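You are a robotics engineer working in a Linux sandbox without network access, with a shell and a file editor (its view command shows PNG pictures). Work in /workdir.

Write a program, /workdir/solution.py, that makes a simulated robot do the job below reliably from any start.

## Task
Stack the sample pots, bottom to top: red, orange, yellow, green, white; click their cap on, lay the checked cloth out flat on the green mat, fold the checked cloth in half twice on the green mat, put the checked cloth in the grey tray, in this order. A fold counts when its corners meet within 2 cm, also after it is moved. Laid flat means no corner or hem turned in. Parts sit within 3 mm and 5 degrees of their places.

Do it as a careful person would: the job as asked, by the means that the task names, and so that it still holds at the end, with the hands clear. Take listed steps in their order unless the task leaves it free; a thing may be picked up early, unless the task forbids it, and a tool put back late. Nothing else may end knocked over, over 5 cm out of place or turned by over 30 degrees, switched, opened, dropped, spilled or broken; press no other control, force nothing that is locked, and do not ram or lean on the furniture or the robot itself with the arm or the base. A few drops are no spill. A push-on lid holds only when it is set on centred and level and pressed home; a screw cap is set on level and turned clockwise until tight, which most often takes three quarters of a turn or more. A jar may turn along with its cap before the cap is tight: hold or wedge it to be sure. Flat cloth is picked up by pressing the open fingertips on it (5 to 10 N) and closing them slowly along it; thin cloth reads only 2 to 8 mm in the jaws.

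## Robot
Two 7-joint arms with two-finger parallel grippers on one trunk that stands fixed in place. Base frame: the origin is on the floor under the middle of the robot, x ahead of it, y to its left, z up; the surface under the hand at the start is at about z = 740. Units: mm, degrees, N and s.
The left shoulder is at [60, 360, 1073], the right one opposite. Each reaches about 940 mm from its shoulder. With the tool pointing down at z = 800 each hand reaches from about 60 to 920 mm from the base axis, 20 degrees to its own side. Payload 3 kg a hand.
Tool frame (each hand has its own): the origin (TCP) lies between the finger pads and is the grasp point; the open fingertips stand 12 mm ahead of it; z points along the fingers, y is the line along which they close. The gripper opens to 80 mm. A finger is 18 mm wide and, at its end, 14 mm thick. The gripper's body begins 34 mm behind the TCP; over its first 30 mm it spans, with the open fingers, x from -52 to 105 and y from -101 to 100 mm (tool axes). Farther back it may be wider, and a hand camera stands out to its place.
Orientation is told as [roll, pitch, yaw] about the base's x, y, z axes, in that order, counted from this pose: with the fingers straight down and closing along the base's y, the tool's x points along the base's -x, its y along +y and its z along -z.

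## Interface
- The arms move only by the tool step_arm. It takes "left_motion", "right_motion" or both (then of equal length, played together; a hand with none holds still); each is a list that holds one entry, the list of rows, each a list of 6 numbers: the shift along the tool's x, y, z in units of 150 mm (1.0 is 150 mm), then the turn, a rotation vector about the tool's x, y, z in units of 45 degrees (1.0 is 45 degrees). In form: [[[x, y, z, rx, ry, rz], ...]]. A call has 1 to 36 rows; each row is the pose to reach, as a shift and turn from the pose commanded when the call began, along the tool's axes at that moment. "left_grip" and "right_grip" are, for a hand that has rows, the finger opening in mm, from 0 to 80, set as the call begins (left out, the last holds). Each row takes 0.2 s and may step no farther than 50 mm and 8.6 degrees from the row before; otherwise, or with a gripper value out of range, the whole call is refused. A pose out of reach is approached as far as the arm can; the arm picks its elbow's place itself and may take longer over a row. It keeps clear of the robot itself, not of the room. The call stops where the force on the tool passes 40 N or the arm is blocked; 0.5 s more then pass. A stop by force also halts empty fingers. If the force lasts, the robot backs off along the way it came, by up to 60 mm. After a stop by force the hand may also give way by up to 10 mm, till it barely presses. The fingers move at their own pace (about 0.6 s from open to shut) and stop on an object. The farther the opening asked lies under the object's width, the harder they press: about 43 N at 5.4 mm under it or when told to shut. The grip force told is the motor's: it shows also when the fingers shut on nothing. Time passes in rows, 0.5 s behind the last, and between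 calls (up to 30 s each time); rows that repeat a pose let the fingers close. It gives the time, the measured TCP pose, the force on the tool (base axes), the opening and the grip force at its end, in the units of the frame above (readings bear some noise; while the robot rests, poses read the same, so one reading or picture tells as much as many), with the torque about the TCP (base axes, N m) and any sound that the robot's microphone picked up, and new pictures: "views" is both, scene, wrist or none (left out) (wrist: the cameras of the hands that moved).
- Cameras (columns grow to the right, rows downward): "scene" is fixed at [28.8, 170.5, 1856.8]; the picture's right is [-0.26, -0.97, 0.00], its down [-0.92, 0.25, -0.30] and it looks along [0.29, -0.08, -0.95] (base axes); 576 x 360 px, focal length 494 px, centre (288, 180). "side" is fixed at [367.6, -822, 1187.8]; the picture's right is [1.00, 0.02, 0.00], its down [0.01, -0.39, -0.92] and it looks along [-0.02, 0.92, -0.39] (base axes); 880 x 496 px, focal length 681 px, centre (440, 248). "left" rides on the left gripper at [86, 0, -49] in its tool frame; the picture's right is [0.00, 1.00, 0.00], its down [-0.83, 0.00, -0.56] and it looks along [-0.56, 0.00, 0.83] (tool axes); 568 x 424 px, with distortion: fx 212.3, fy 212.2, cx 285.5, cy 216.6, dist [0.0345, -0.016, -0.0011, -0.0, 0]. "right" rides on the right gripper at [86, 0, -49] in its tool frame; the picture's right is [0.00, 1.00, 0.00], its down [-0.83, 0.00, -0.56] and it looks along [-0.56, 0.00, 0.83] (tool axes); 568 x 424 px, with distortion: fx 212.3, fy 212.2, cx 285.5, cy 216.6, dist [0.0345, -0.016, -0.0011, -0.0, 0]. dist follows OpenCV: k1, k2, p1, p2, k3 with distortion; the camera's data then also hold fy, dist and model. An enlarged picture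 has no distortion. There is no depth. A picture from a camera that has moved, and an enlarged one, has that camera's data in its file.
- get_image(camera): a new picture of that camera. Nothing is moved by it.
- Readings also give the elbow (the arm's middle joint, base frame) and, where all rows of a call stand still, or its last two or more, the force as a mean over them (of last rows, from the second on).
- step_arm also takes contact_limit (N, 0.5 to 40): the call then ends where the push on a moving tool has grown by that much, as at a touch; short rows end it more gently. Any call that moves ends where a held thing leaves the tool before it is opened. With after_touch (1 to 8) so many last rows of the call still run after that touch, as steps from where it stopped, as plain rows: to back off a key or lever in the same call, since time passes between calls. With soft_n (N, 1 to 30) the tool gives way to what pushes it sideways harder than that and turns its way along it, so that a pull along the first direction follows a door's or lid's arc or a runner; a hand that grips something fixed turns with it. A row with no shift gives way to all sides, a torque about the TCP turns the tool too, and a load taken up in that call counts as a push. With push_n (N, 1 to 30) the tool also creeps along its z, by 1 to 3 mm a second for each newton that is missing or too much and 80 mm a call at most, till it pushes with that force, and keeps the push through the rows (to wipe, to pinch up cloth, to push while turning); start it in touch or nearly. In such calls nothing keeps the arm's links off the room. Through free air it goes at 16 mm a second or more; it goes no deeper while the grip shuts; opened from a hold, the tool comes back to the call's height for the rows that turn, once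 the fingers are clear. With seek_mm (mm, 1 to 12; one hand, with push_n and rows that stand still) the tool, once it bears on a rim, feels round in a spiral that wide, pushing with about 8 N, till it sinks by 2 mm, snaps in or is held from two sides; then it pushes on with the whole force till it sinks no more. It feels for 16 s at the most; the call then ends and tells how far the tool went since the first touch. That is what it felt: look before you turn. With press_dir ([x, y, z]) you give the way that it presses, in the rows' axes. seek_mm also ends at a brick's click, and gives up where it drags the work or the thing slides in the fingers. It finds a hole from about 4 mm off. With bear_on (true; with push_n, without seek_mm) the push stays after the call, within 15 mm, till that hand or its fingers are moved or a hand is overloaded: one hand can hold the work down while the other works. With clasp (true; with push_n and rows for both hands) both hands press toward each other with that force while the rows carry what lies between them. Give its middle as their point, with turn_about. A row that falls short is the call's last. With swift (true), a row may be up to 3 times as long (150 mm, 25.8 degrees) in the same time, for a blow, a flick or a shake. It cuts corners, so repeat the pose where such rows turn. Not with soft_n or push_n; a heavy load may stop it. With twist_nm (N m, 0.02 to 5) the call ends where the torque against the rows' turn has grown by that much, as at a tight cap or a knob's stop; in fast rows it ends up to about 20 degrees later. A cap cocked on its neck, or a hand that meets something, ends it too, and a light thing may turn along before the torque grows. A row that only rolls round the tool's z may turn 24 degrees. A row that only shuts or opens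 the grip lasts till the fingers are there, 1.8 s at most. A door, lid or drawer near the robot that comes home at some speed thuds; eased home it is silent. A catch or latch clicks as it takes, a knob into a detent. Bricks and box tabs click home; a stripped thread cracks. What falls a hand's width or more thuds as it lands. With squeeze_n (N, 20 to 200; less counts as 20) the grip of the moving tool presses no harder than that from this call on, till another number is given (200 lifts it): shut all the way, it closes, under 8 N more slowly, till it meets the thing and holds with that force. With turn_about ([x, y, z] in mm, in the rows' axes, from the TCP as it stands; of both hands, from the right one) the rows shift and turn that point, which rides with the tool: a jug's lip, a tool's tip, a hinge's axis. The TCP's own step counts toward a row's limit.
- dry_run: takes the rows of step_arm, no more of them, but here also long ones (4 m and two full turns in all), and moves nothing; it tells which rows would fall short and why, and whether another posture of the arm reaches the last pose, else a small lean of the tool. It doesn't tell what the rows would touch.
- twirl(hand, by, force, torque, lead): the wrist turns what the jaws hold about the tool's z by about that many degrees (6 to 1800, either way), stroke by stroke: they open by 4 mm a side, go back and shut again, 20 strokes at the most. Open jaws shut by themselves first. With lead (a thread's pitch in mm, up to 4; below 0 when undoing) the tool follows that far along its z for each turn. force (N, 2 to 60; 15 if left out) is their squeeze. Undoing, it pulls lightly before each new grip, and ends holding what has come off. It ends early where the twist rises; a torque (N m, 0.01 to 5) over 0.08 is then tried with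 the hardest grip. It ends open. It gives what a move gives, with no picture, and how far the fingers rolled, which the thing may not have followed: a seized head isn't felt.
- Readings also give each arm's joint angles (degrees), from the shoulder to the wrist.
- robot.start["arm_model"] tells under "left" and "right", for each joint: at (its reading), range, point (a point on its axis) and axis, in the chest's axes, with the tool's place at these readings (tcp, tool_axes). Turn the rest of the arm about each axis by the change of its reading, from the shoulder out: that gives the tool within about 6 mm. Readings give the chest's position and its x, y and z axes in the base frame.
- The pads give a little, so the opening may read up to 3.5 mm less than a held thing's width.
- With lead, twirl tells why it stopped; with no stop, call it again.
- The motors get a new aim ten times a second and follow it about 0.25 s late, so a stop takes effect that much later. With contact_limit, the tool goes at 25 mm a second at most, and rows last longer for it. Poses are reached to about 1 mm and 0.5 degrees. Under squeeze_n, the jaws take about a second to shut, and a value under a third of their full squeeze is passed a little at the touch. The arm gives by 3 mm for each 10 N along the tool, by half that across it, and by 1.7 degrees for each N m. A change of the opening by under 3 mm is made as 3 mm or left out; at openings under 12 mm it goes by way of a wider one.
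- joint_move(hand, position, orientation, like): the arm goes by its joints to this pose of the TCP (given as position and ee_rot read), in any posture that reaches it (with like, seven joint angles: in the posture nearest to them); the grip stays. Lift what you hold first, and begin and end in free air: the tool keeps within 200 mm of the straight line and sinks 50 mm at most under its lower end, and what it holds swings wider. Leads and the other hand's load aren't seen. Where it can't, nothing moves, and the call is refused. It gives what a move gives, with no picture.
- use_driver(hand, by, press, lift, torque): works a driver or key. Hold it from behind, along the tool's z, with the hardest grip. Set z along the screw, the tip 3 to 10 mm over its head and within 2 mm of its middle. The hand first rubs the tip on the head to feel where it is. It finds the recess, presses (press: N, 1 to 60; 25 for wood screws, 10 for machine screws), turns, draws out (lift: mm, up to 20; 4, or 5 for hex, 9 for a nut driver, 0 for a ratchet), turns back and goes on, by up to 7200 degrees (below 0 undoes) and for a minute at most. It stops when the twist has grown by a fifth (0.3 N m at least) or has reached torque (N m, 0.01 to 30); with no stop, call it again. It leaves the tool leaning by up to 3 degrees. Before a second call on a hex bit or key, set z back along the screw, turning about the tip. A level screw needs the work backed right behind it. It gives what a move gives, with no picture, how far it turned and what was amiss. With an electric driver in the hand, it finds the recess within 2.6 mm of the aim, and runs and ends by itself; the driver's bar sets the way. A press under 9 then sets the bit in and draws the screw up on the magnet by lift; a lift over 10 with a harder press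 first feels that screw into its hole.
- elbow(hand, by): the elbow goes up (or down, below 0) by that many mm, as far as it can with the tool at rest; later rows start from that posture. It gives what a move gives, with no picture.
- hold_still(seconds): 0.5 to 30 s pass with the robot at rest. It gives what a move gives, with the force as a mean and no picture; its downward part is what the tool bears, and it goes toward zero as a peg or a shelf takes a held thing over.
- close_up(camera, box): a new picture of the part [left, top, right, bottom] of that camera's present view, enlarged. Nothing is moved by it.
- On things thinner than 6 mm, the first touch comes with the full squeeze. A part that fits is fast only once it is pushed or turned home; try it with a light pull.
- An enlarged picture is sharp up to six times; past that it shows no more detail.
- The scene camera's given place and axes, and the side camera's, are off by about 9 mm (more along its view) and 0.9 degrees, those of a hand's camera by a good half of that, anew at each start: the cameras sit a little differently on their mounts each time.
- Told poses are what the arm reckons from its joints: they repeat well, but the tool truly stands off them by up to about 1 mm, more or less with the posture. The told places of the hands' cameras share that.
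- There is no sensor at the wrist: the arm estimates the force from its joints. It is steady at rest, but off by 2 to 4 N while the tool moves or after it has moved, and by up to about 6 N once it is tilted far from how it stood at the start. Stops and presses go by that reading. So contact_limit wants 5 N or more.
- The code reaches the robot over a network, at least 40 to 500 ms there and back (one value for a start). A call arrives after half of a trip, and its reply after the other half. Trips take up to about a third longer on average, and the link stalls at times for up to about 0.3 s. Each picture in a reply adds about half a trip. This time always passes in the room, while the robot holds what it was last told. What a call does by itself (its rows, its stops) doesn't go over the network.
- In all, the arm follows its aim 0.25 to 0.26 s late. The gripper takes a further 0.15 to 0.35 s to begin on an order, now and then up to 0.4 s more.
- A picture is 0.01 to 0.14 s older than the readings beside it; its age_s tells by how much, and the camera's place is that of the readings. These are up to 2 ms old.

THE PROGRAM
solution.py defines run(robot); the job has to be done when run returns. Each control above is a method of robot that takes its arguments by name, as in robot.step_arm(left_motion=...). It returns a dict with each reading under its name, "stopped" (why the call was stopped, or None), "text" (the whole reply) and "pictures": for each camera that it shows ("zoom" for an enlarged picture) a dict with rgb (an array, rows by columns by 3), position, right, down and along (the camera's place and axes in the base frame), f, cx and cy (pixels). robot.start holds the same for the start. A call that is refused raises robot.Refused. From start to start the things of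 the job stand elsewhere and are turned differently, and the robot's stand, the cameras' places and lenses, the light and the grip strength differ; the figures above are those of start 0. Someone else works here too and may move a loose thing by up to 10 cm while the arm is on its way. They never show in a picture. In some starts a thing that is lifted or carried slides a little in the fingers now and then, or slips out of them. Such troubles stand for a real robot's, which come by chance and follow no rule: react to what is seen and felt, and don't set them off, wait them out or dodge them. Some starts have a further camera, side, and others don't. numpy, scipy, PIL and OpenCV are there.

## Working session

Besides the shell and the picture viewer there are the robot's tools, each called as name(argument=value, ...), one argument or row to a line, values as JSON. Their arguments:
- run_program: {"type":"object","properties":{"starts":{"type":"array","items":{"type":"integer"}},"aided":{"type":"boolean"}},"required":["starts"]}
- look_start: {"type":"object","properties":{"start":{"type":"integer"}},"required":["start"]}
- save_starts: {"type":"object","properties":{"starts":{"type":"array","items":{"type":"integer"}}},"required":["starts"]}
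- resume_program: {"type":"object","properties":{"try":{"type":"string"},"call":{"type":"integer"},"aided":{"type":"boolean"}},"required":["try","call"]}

Start 0 reads:
time_s: 0.0
left_position: [561.5, 337.2, 1052.9]
left_ee_rot: [0.0, 0.0, 0.0]
left_force: [0.0, 0.0, 0.0]
left_moment: [0.0, 0.0, 0.0]
left_opening: 79.9
left_gripper_force: 0.1
left_joint angles: [-1.2, -6.6, 3.7, 129.1, 0.5, 57.5, 2.2]
left_elbow: [106.0, 355.9, 1396.1]
right_position: [519.0, -116.4, 1026.3]
right_ee_rot: [0.0, 0.0, 0.0]
right_force: [0.0, 0.0, 0.0]
right_moment: [0.0, 0.0, 0.0]
right_opening: 79.9
right_gripper_force: 0.0
right_joint angles: [22.7, -1.9, 5.2, 127.7, 0.2, 54.1, 27.8]
right_elbow: [123.0, -324.8, 1392.0]
chest position: [0.2, 0.1, 1072.9]
chest axes: [[1.0, -0.0004, 0.0], [0.0004, 1.0, 0.0], [0.0, 0.0, 1.0]]
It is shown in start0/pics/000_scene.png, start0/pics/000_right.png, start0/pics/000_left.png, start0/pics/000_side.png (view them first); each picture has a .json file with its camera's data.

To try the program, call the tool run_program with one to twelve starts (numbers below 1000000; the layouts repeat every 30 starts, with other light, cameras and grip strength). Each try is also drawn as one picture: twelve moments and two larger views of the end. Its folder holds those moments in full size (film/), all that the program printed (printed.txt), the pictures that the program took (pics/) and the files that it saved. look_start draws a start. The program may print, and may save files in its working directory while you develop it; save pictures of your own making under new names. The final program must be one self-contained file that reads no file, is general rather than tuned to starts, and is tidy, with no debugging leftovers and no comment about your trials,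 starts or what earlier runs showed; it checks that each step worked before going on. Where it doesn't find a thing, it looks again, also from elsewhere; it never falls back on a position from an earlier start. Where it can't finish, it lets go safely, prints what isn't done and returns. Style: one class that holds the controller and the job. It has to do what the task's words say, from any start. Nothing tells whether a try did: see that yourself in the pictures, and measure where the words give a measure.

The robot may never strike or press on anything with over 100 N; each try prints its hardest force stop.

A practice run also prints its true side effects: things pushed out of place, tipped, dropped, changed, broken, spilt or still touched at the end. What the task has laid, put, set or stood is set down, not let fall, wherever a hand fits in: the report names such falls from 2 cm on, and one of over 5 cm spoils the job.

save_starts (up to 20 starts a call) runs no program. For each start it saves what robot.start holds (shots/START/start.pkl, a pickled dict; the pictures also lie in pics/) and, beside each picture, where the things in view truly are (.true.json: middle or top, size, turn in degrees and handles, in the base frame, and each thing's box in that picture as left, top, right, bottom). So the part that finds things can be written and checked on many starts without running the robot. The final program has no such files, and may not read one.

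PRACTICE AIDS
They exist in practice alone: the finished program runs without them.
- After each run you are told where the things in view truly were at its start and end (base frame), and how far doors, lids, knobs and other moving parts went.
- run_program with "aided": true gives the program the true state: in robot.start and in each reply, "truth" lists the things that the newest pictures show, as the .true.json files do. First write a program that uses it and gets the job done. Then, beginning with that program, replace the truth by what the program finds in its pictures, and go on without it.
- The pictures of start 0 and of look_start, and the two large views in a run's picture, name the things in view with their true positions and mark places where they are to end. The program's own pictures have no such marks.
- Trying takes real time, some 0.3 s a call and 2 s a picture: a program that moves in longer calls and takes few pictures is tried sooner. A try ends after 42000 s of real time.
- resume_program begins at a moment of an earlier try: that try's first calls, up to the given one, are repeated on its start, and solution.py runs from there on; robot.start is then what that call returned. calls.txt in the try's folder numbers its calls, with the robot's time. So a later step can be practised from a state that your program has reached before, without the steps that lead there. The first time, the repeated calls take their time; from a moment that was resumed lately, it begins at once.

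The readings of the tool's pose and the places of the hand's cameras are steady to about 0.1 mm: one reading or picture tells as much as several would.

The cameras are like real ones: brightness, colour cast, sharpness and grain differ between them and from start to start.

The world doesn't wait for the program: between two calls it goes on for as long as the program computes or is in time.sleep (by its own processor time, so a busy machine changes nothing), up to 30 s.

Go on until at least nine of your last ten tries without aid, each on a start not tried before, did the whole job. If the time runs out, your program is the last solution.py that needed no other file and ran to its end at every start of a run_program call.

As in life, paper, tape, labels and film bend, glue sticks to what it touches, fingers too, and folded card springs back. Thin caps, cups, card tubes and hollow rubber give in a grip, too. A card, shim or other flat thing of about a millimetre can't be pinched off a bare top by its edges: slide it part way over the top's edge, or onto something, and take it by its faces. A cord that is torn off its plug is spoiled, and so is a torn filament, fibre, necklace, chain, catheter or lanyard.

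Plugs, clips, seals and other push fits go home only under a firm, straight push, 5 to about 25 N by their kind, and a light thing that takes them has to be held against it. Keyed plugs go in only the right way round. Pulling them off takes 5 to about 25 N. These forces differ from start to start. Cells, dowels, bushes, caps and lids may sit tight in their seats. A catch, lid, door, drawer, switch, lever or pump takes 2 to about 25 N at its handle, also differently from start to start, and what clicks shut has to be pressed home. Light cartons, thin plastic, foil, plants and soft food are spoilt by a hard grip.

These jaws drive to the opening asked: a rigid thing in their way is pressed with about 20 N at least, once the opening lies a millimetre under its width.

```bash
cd /workdir; ls -laR . | head -50; cat start0/pics/*.json; nproc; free -g; python3 -c "import cv2, numpy, scipy, sys; print(cv2.__version__, numpy.__version__, scipy.__version__, sys.version)"
```

```text
.:
total 16
drwxr-xr-x  4 agent agent 4096 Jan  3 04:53 .
drwxr-xr-x 22 root  root  4096 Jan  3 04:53 ..
drwxr-xr-x  2 agent agent 4096 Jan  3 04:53 pics
drwxr-xr-x  3 agent agent 4096 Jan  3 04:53 start0

./pics:
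total 8
drwxr-xr-x 2 agent agent 4096 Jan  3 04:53 .
drwxr-xr-x 4 agent agent 4096 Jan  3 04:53 ..

./start0:
total 12
drwxr-xr-x 3 agent agent 4096 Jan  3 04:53 .
drwxr-xr-x 4 agent agent 4096 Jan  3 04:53 ..
drwxr-xr-x 2 agent agent 4096 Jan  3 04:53 pics

./start0/pics:
total 1492
drwxr-xr-x 2 agent agent   4096 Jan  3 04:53 .
drwxr-xr-x 3 agent agent   4096 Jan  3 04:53 ..
-rw-r--r-- 1 agent agent    270 Jan  1  1970 000_left.json
-rw-r--r-- 1 agent agent 297885 Jan  1  1970 000_left.png
-rw-r--r-- 1 agent agent    268 Jan  1  1970 000_right.json
-rw-r--r-- 1 agent agent 358757 Jan  1  1970 000_right.png
-rw-r--r-- 1 agent agent    196 Jan  1  1970 000_scene.json
-rw-r--r-- 1 agent agent 306571 Jan  1  1970 000_scene.png
-rw-r--r-- 1 agent agent    195 Jan  1  1970 000_side.json
-rw-r--r-- 1 agent agent 533209 Jan  1  1970 000_side.png
{"position": [474.7, 336.6, 1103.1], "right": [0.0013, 1.0, -0.0001], "down": [0.8268, -0.001, 0.5625], "along": [0.5625, -0.0008, -0.8268], "f": 212.3, "cx": 285.5, "cy": 216.6, "fy": 212.2, "dist": [0.0345, -0.016, -0.0011, -0.0, 0], "model": "radial", "age_s": 0.114}{"position": [432.6, -116.7, 1076.1], "right": [0.0, 1.0, -0.0002], "down": [0.8269, 0.0001, 0.5623], "along": [0.5623, -0.0002, -0.8269], "f": 212.3, "cx": 285.5, "cy": 216.6, "fy": 212.2, "dist": [0.0345, -0.016, -0.0011, -0.0, 0], "model": "radial", "age_s": 0.118}{"position": [28.8, 170.5, 1856.8], "right": [-0.2591, -0.9658, 0.0], "down": [-0.9209, 0.2471, -0.3014], "along": [0.2911, -0.0781, -0.9535], "f": 494.5, "cx": 288.0, "cy": 180.0, "age_s": 0.103}{"position": [367.6, -822.0, 1187.8], "right": [0.9998, 0.0222, 0.0], "down": [0.0088, -0.394, -0.9191], "along": [-0.0204, 0.9188, -0.3941], "f": 681.4, "cx": 440.0, "cy": 248.0, "age_s": 0.094}2
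               total        used        free      shared  buff/cache   available
Mem:               3           0           3           0           0           3
Swap:              0           0           0
4.12.0 2.3.5 1.16.1 3.13.15 (main, Aug  5 2026, 12:25:43) [GCC 15.3.0]
```

View /workdir/start0/pics/000_scene.png

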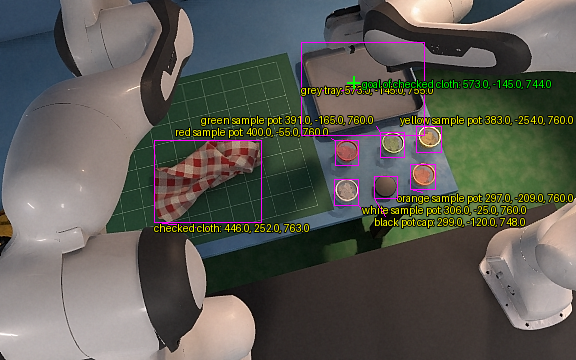

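View /workdir/start0/pics/000_side.png

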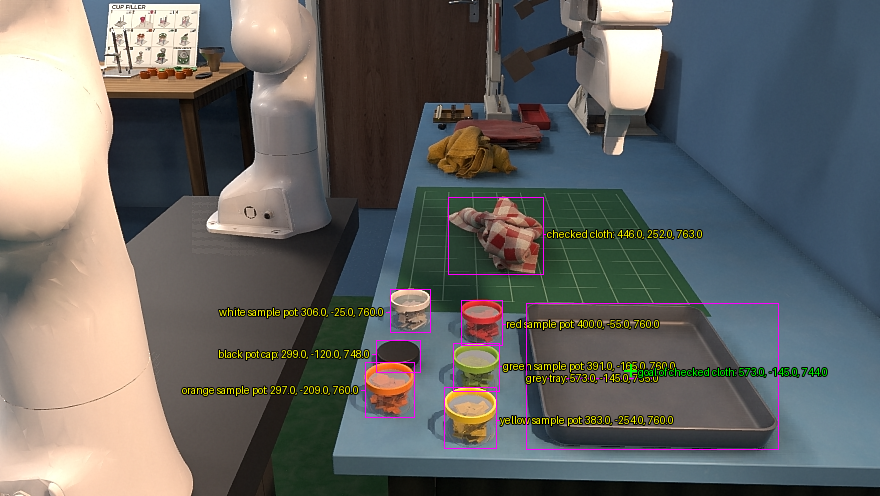

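View /workdir/start0/pics/000_left.png

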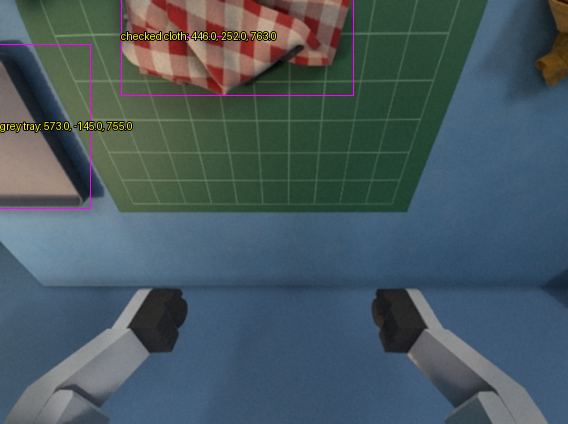

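View /workdir/start0/pics/000_right.png

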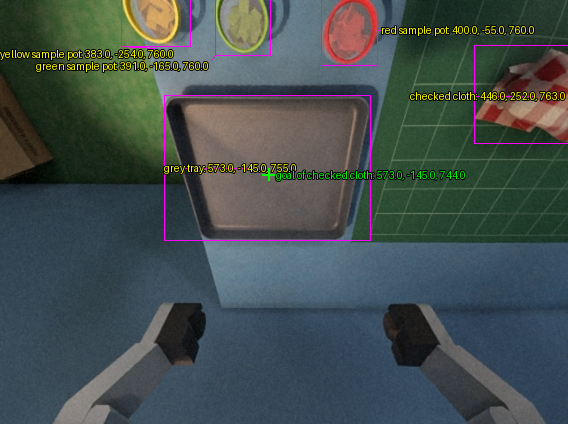

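save_starts(
  starts=[0,1,2,3,4,5,6,7,8,9,10,11,12,13,14,15,16,17,18,19],
)

```text
shots/0: start.pkl, pics/000_scene.true.json, pics/000_right.true.json, pics/000_left.true.json, pics/000_side.true.json
shots/1: start.pkl, pics/000_scene.true.json, pics/000_right.true.json, pics/000_left.true.json, pics/000_side.true.json
shots/2: start.pkl, pics/000_scene.true.json, pics/000_right.true.json, pics/000_left.true.json, pics/000_side.true.json
shots/3: start.pkl, pics/000_scene.true.json, pics/000_right.true.json, pics/000_left.true.json, pics/000_side.true.json
shots/4: start.pkl, pics/000_scene.true.json, pics/000_right.true.json, pics/000_left.true.json, pics/000_side.true.json
shots/5: start.pkl, pics/000_scene.true.json, pics/000_right.true.json, pics/000_left.true.json, pics/000_side.true.json
shots/6: start.pkl, pics/000_scene.true.json, pics/000_right.true.json, pics/000_left.true.json, pics/000_side.true.json
shots/7: start.pkl, pics/000_scene.true.json, pics/000_right.true.json, pics/000_left.true.json, pics/000_side.true.json
shots/8: start.pkl, pics/000_scene.true.json, pics/000_right.true.json, pics/000_left.true.json, pics/000_side.true.json
shots/9: start.pkl, pics/000_scene.true.json, pics/000_right.true.json, pics/000_left.true.json, pics/000_side.true.json
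shots/10: start.pkl, pics/000_scene.true.json, pics/000_right.true.json, pics/000_left.true.json, pics/000_side.true.json
shots/11: start.pkl, pics/000_scene.true.json, pics/000_right.true.json, pics/000_left.true.json, pics/000_side.true.json
shots/12: start.pkl, pics/000_scene.true.json, pics/000_right.true.json, pics/000_left.true.json, pics/000_side.true.json
shots/13: start.pkl, pics/000_scene.true.json, pics/000_right.true.json, pics/000_left.true.json, pics/000_side.true.json
shots/14: start.pkl, pics/000_scene.true.json, pics/000_right.true.json, pics/000_left.true.json, pics/000_side.true.json
shots/15: start.pkl, pics/000_scene.true.json, pics/000_right.true.json, pics/000_left.true.json, pics/000_side.true.json
shots/16: start.pkl, pics/000_scene.true.json, pics/000_right.true.json, pics/000_left.true.json, pics/000_side.true.json
shots/17: start.pkl, pics/000_scene.true.json, pics/000_right.true.json, pics/000_left.true.json, pics/000_side.true.json
shots/18: start.pkl, pics/000_scene.true.json, pics/000_right.true.json, pics/000_left.true.json, pics/000_side.true.json
shots/19: start.pkl, pics/000_scene.true.json, pics/000_right.true.json, pics/000_left.true.json, pics/000_side.true.json
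```

```bash
cd /workdir; ls -R shots/0; cat shots/0/pics/000_scene.true.json; echo; cat shots/0/pics/000_side.true.json; python3 -c "
import pickle
d=pickle.load(open('shots/0/start.pkl','rb'))
for k,v in d.items():
    if k=='pictures':
        for c,p in v.items(): print(c,{a:(b if a!='rgb' else b.shape) for a,b in p.items()})
    else: print(repr(k),v)
"
```

```text
shots/0:
pics
start.pkl

shots/0/pics:
000_left.json
000_left.png
000_left.true.json
000_right.json
000_right.png
000_right.true.json
000_scene.json
000_scene.png
000_scene.true.json
000_side.json
000_side.png
000_side.true.json
{"time_s": 0.0, "things": [{"name": "red sample pot", "centre": [400.0, -55.0, 760.0], "size": [52.0, 52.0, 40.0], "yaw": -60.0, "tilt": 0, "foot_top_z": [740.0, 780.0], "box": [335, 140, 358, 165]}, {"name": "orange sample pot", "centre": [297.0, -209.0, 760.0], "size": [52.0, 52.0, 40.0], "yaw": -106.0, "tilt": 0, "foot_top_z": [740.0, 780.0], "box": [410, 164, 435, 189]}, {"name": "yellow sample pot", "centre": [383.0, -254.0, 760.0], "size": [52.0, 52.0, 40.0], "yaw": -173.0, "tilt": 0, "foot_top_z": [740.0, 780.0], "box": [416, 126, 441, 152]}, {"name": "green sample pot", "centre": [391.0, -165.0, 760.0], "size": [52.0, 52.0, 40.0], "yaw": -12.0, "tilt": 0, "foot_top_z": [740.0, 780.0], "box": [380, 132, 404, 157]}, {"name": "white sample pot", "centre": [306.0, -25.0, 760.0], "size": [52.0, 52.0, 40.0], "yaw": -89.0, "tilt": 0, "foot_top_z": [740.0, 780.0], "box": [334, 179, 358, 205]}, {"name": "black pot cap", "centre": [299.0, -120.0, 748.0], "size": [52.0, 52.0, 17.0], "yaw": -164.0, "tilt": 0, "foot_top_z": [740.0, 757.0], "box": [374, 176, 397, 198]}, {"name": "checked cloth", "centre": [446.0, 252.0, 763.0], "corners": [[435.0, 149.0, 753.0], [489.0, 141.0, 741.0],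 [476.0, 400.0, 751.0], [349.0, 396.0, 741.0]], "top_z": 801.0, "own_corners": [[419.0, 197.0, 741.0], [489.0, 141.0, 741.0], [401.0, 228.0, 800.0], [364.0, 399.0, 741.0]], "lies_open": 0.19, "box": [154, 140, 261, 222]}, {"name": "green mat", "top": [498.0, 295.0, 740.0], "size": [570.0, 440.0], "yaw": -90.0}, {"name": "grey tray", "top": [573.0, -145.0, 744.0], "size": [246.0, 216.0], "yaw": -90.0}, {"name": "grey tray", "centre": [573.0, -145.0, 755.0], "size": [260.0, 230.0, 30.0], "yaw": -90.0, "tilt": 0, "foot_top_z": [740.0, 770.0], "box": [301, 42, 424, 135]}]}
{"time_s": 0.0, "things": [{"name": "red sample pot", "centre": [400.0, -55.0, 760.0], "size": [52.0, 52.0, 40.0], "yaw": -60.0, "tilt": 0, "foot_top_z": [740.0, 780.0], "box": [461, 300, 502, 345]}, {"name": "orange sample pot", "centre": [297.0, -209.0, 760.0], "size": [52.0, 52.0, 40.0], "yaw": -106.0, "tilt": 0, "foot_top_z": [740.0, 780.0], "box": [365, 362, 414, 417]}, {"name": "yellow sample pot", "centre": [383.0, -254.0, 760.0], "size": [52.0, 52.0, 40.0], "yaw": -173.0, "tilt": 0, "foot_top_z": [740.0, 780.0], "box": [444, 387, 496, 448]}, {"name": "green sample pot", "centre": [391.0, -165.0, 760.0], "size": [52.0, 52.0, 40.0], "yaw": -12.0, "tilt": 0, "foot_top_z": [740.0, 780.0], "box": [453, 343, 499, 391]}, {"name": "white sample pot", "centre": [306.0, -25.0, 760.0], "size": [52.0, 52.0, 40.0], "yaw": -89.0, "tilt": 0, "foot_top_z": [740.0, 780.0], "box": [390, 289, 430, 332]}, {"name": "black pot cap", "centre": [299.0, -120.0, 748.0], "size": [52.0, 52.0, 17.0], "yaw": -164.0, "tilt": 0, "foot_top_z": [740.0, 757.0], "box": [376, 340, 420, 372]}, {"name": "checked cloth", "centre": [446.0, 252.0, 763.0], "corners": [[435.0, 149.0, 753.0], [489.0, 141.0, 741.0], [476.0, 400.0, 751.0], [349.0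, 396.0, 741.0]], "top_z": 801.0, "own_corners": [[419.0, 197.0, 741.0], [489.0, 141.0, 741.0], [401.0, 228.0, 800.0], [364.0, 399.0, 741.0]], "lies_open": 0.19, "box": [448, 197, 543, 274]}, {"name": "green mat", "top": [498.0, 295.0, 740.0], "size": [570.0, 440.0], "yaw": -90.0}, {"name": "grey tray", "top": [573.0, -145.0, 744.0], "size": [246.0, 216.0], "yaw": -90.0}, {"name": "grey tray", "centre": [573.0, -145.0, 755.0], "size": [260.0, 230.0, 30.0], "yaw": -90.0, "tilt": 0, "foot_top_z": [740.0, 770.0], "box": [526, 303, 778, 449]}]}'stopped' None
'text' time_s: 0.0
left_position: [561.5, 337.2, 1052.9]
left_ee_rot: [0.0, 0.0, 0.0]
left_force: [0.0, 0.0, 0.0]
left_moment: [0.0, 0.0, 0.0]
left_opening: 79.9
left_gripper_force: 0.1
left_joint angles: [-1.2, -6.6, 3.7, 129.1, 0.5, 57.5, 2.2]
left_elbow: [106.0, 355.9, 1396.1]
right_position: [519.0, -116.4, 1026.3]
right_ee_rot: [0.0, 0.0, 0.0]
right_force: [0.0, 0.0, 0.0]
right_moment: [0.0, 0.0, 0.0]
right_opening: 79.9
right_gripper_force: 0.0
right_joint angles: [22.7, -1.9, 5.2, 127.7, 0.2, 54.1, 27.8]
right_elbow: [123.0, -324.8, 1392.0]
chest position: [0.2, 0.1, 1072.9]
chest axes: [[1.0, -0.0004, 0.0], [0.0004, 1.0, 0.0], [0.0, 0.0, 1.0]]
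'time_s' 0.0
'left_position' [561.5, 337.2, 1052.9]
'left_ee_rot' [0.0, 0.0, 0.0]
'left_force' [0.0, 0.0, 0.0]
'left_moment' [0.0, 0.0, 0.0]
'left_opening' 79.9
'left_gripper_force' 0.1
'left_joint angles' [-1.2, -6.6, 3.7, 129.1, 0.5, 57.5, 2.2]
'left_elbow' [106.0, 355.9, 1396.1]
'right_position' [519.0, -116.4, 1026.3]
'right_ee_rot' [0.0, 0.0, 0.0]
'right_force' [0.0, 0.0, 0.0]
'right_moment' [0.0, 0.0, 0.0]
'right_opening' 79.9
'right_gripper_force' 0.0
'right_joint angles' [22.7, -1.9, 5.2, 127.7, 0.2, 54.1, 27.8]
'right_elbow' [123.0, -324.8, 1392.0]
'chest position' [0.2, 0.1, 1072.9]
'chest axes' [[1.0, -0.0004, 0.0], [0.0004, 1.0, 0.0], [0.0, 0.0, 1.0]]
scene {'position': array([  28.8,  170.5, 1856.8]), 'right': array([-0.2591, -0.9658,  0.    ]), 'down': array([-0.9209,  0.2471, -0.3014]), 'along': array([ 0.2911, -0.0781, -0.9535]), 'f': 494.5, 'cx': 288.0, 'cy': 180.0, 'age_s': 0.103, 'rgb': (360, 576, 3)}
right {'position': array([ 432.6, -116.7, 1076.1]), 'right': array([ 0.e+00,  1.e+00, -2.e-04]), 'down': array([8.269e-01, 1.000e-04, 5.623e-01]), 'along': array([ 5.623e-01, -2.000e-04, -8.269e-01]), 'f': 212.3, 'cx': 285.5, 'cy': 216.6, 'fy': 212.2, 'dist': array([ 0.0345, -0.016 , -0.0011, -0.    ,  0.    ]), 'model': 'radial', 'age_s': 0.118, 'rgb': (424, 568, 3)}
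left {'position': array([ 474.7,  336.6, 1103.1]), 'right': array([ 1.3e-03,  1.0e+00, -1.0e-04]), 'down': array([ 0.8268, -0.001 ,  0.5625]), 'along': array([ 5.625e-01, -8.000e-04, -8.268e-01]), 'f': 212.3, 'cx': 285.5, 'cy': 216.6, 'fy': 212.2, 'dist': array([ 0.0345, -0.016 , -0.0011, -0.    ,  0.    ]), 'model': 'radial', 'age_s': 0.114, 'rgb': (424, 568, 3)}
side {'position': array([ 367.6, -822. , 1187.8]), 'right': array([0.9998, 0.0222, 0.    ]), 'down': array([ 0.0088, -0.394 , -0.9191]), 'along': array([-0.0204,  0.9188, -0.3941]), 'f': 681.4, 'cx': 440.0, 'cy': 248.0, 'age_s': 0.094, 'rgb': (496, 880, 3)}
'arm_model' {'left': {'at': [-1.17, -6.62, 3.66, 129.07, 0.5, 57.52, 2.18], 'range': [[-164.0, 164.0], [-99.0, 99.0], [-164.0, 164.0], [6.0, 174.0], [-164.0, 164.0], [-33.0, 179.0], [-209.0, 119.0]], 'point': [[60.0, 360.0, 0.0], [60.0, 360.0, 0.0], [23.6, 359.3, 313.9], [105.5, 355.7, 323.4], [473.4, 340.8, 186.8], [473.4, 340.8, 186.8], [561.4, 337.5, 79.9]], 'axis': [[0.0, 0.0, -1.0], [-0.0204, 0.9998, 0.0], [0.1152, 0.0024, -0.9933], [0.043, 0.999, 0.0074], [-0.8431, 0.0323, 0.5368], [0.0383, 0.9993, 0.0], [-0.0002, 0.0, 1.0]], 'slides': [False, False, False, False, False, False, False], 'tcp': [561.4, 337.5, -20.1], 'tool_axes': [[-1.0, 0.0003, -0.0002], [0.0003, 1.0, 0.0], [0.0002, 0.0, -1.0]]}, 'right': {'at': [22.71, -1.88, 5.24, 127.75, 0.19, 54.13, 27.76], 'range': [[-164.0, 164.0], [-99.0, 99.0], [-164.0, 164.0], [6.0, 174.0], [-164.0, 164.0], [-33.0, 179.0], [-209.0, 119.0]], 'point': [[60.0, -360.0, 0.0], [60.0, -360.0, 0.0], [50.4, -364.0, 315.8], [123.3, -325.4, 318.5], [441.1, -157.3, 160.4], [441.1, -157.3, 160.4], [518.9, -116.3, 53.3]], 'axis': [[0.0, 0.0, 1.0], [-0.3861, 0.9225, 0.0], [-0.0303, -0.0127, 0.9995], [-0.4686, 0.8834, -0.003],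 [0.7167, 0.3782, -0.586], [-0.4668, 0.8843, -0.0002], [0.0, -0.0003, -1.0]], 'slides': [False, False, False, False, False, False, False], 'tcp': [518.9, -116.3, -46.7], 'tool_axes': [[-1.0, -0.0012, 0.0], [-0.0012, 1.0, -0.0003], [0.0, -0.0003, -1.0]]}}
```

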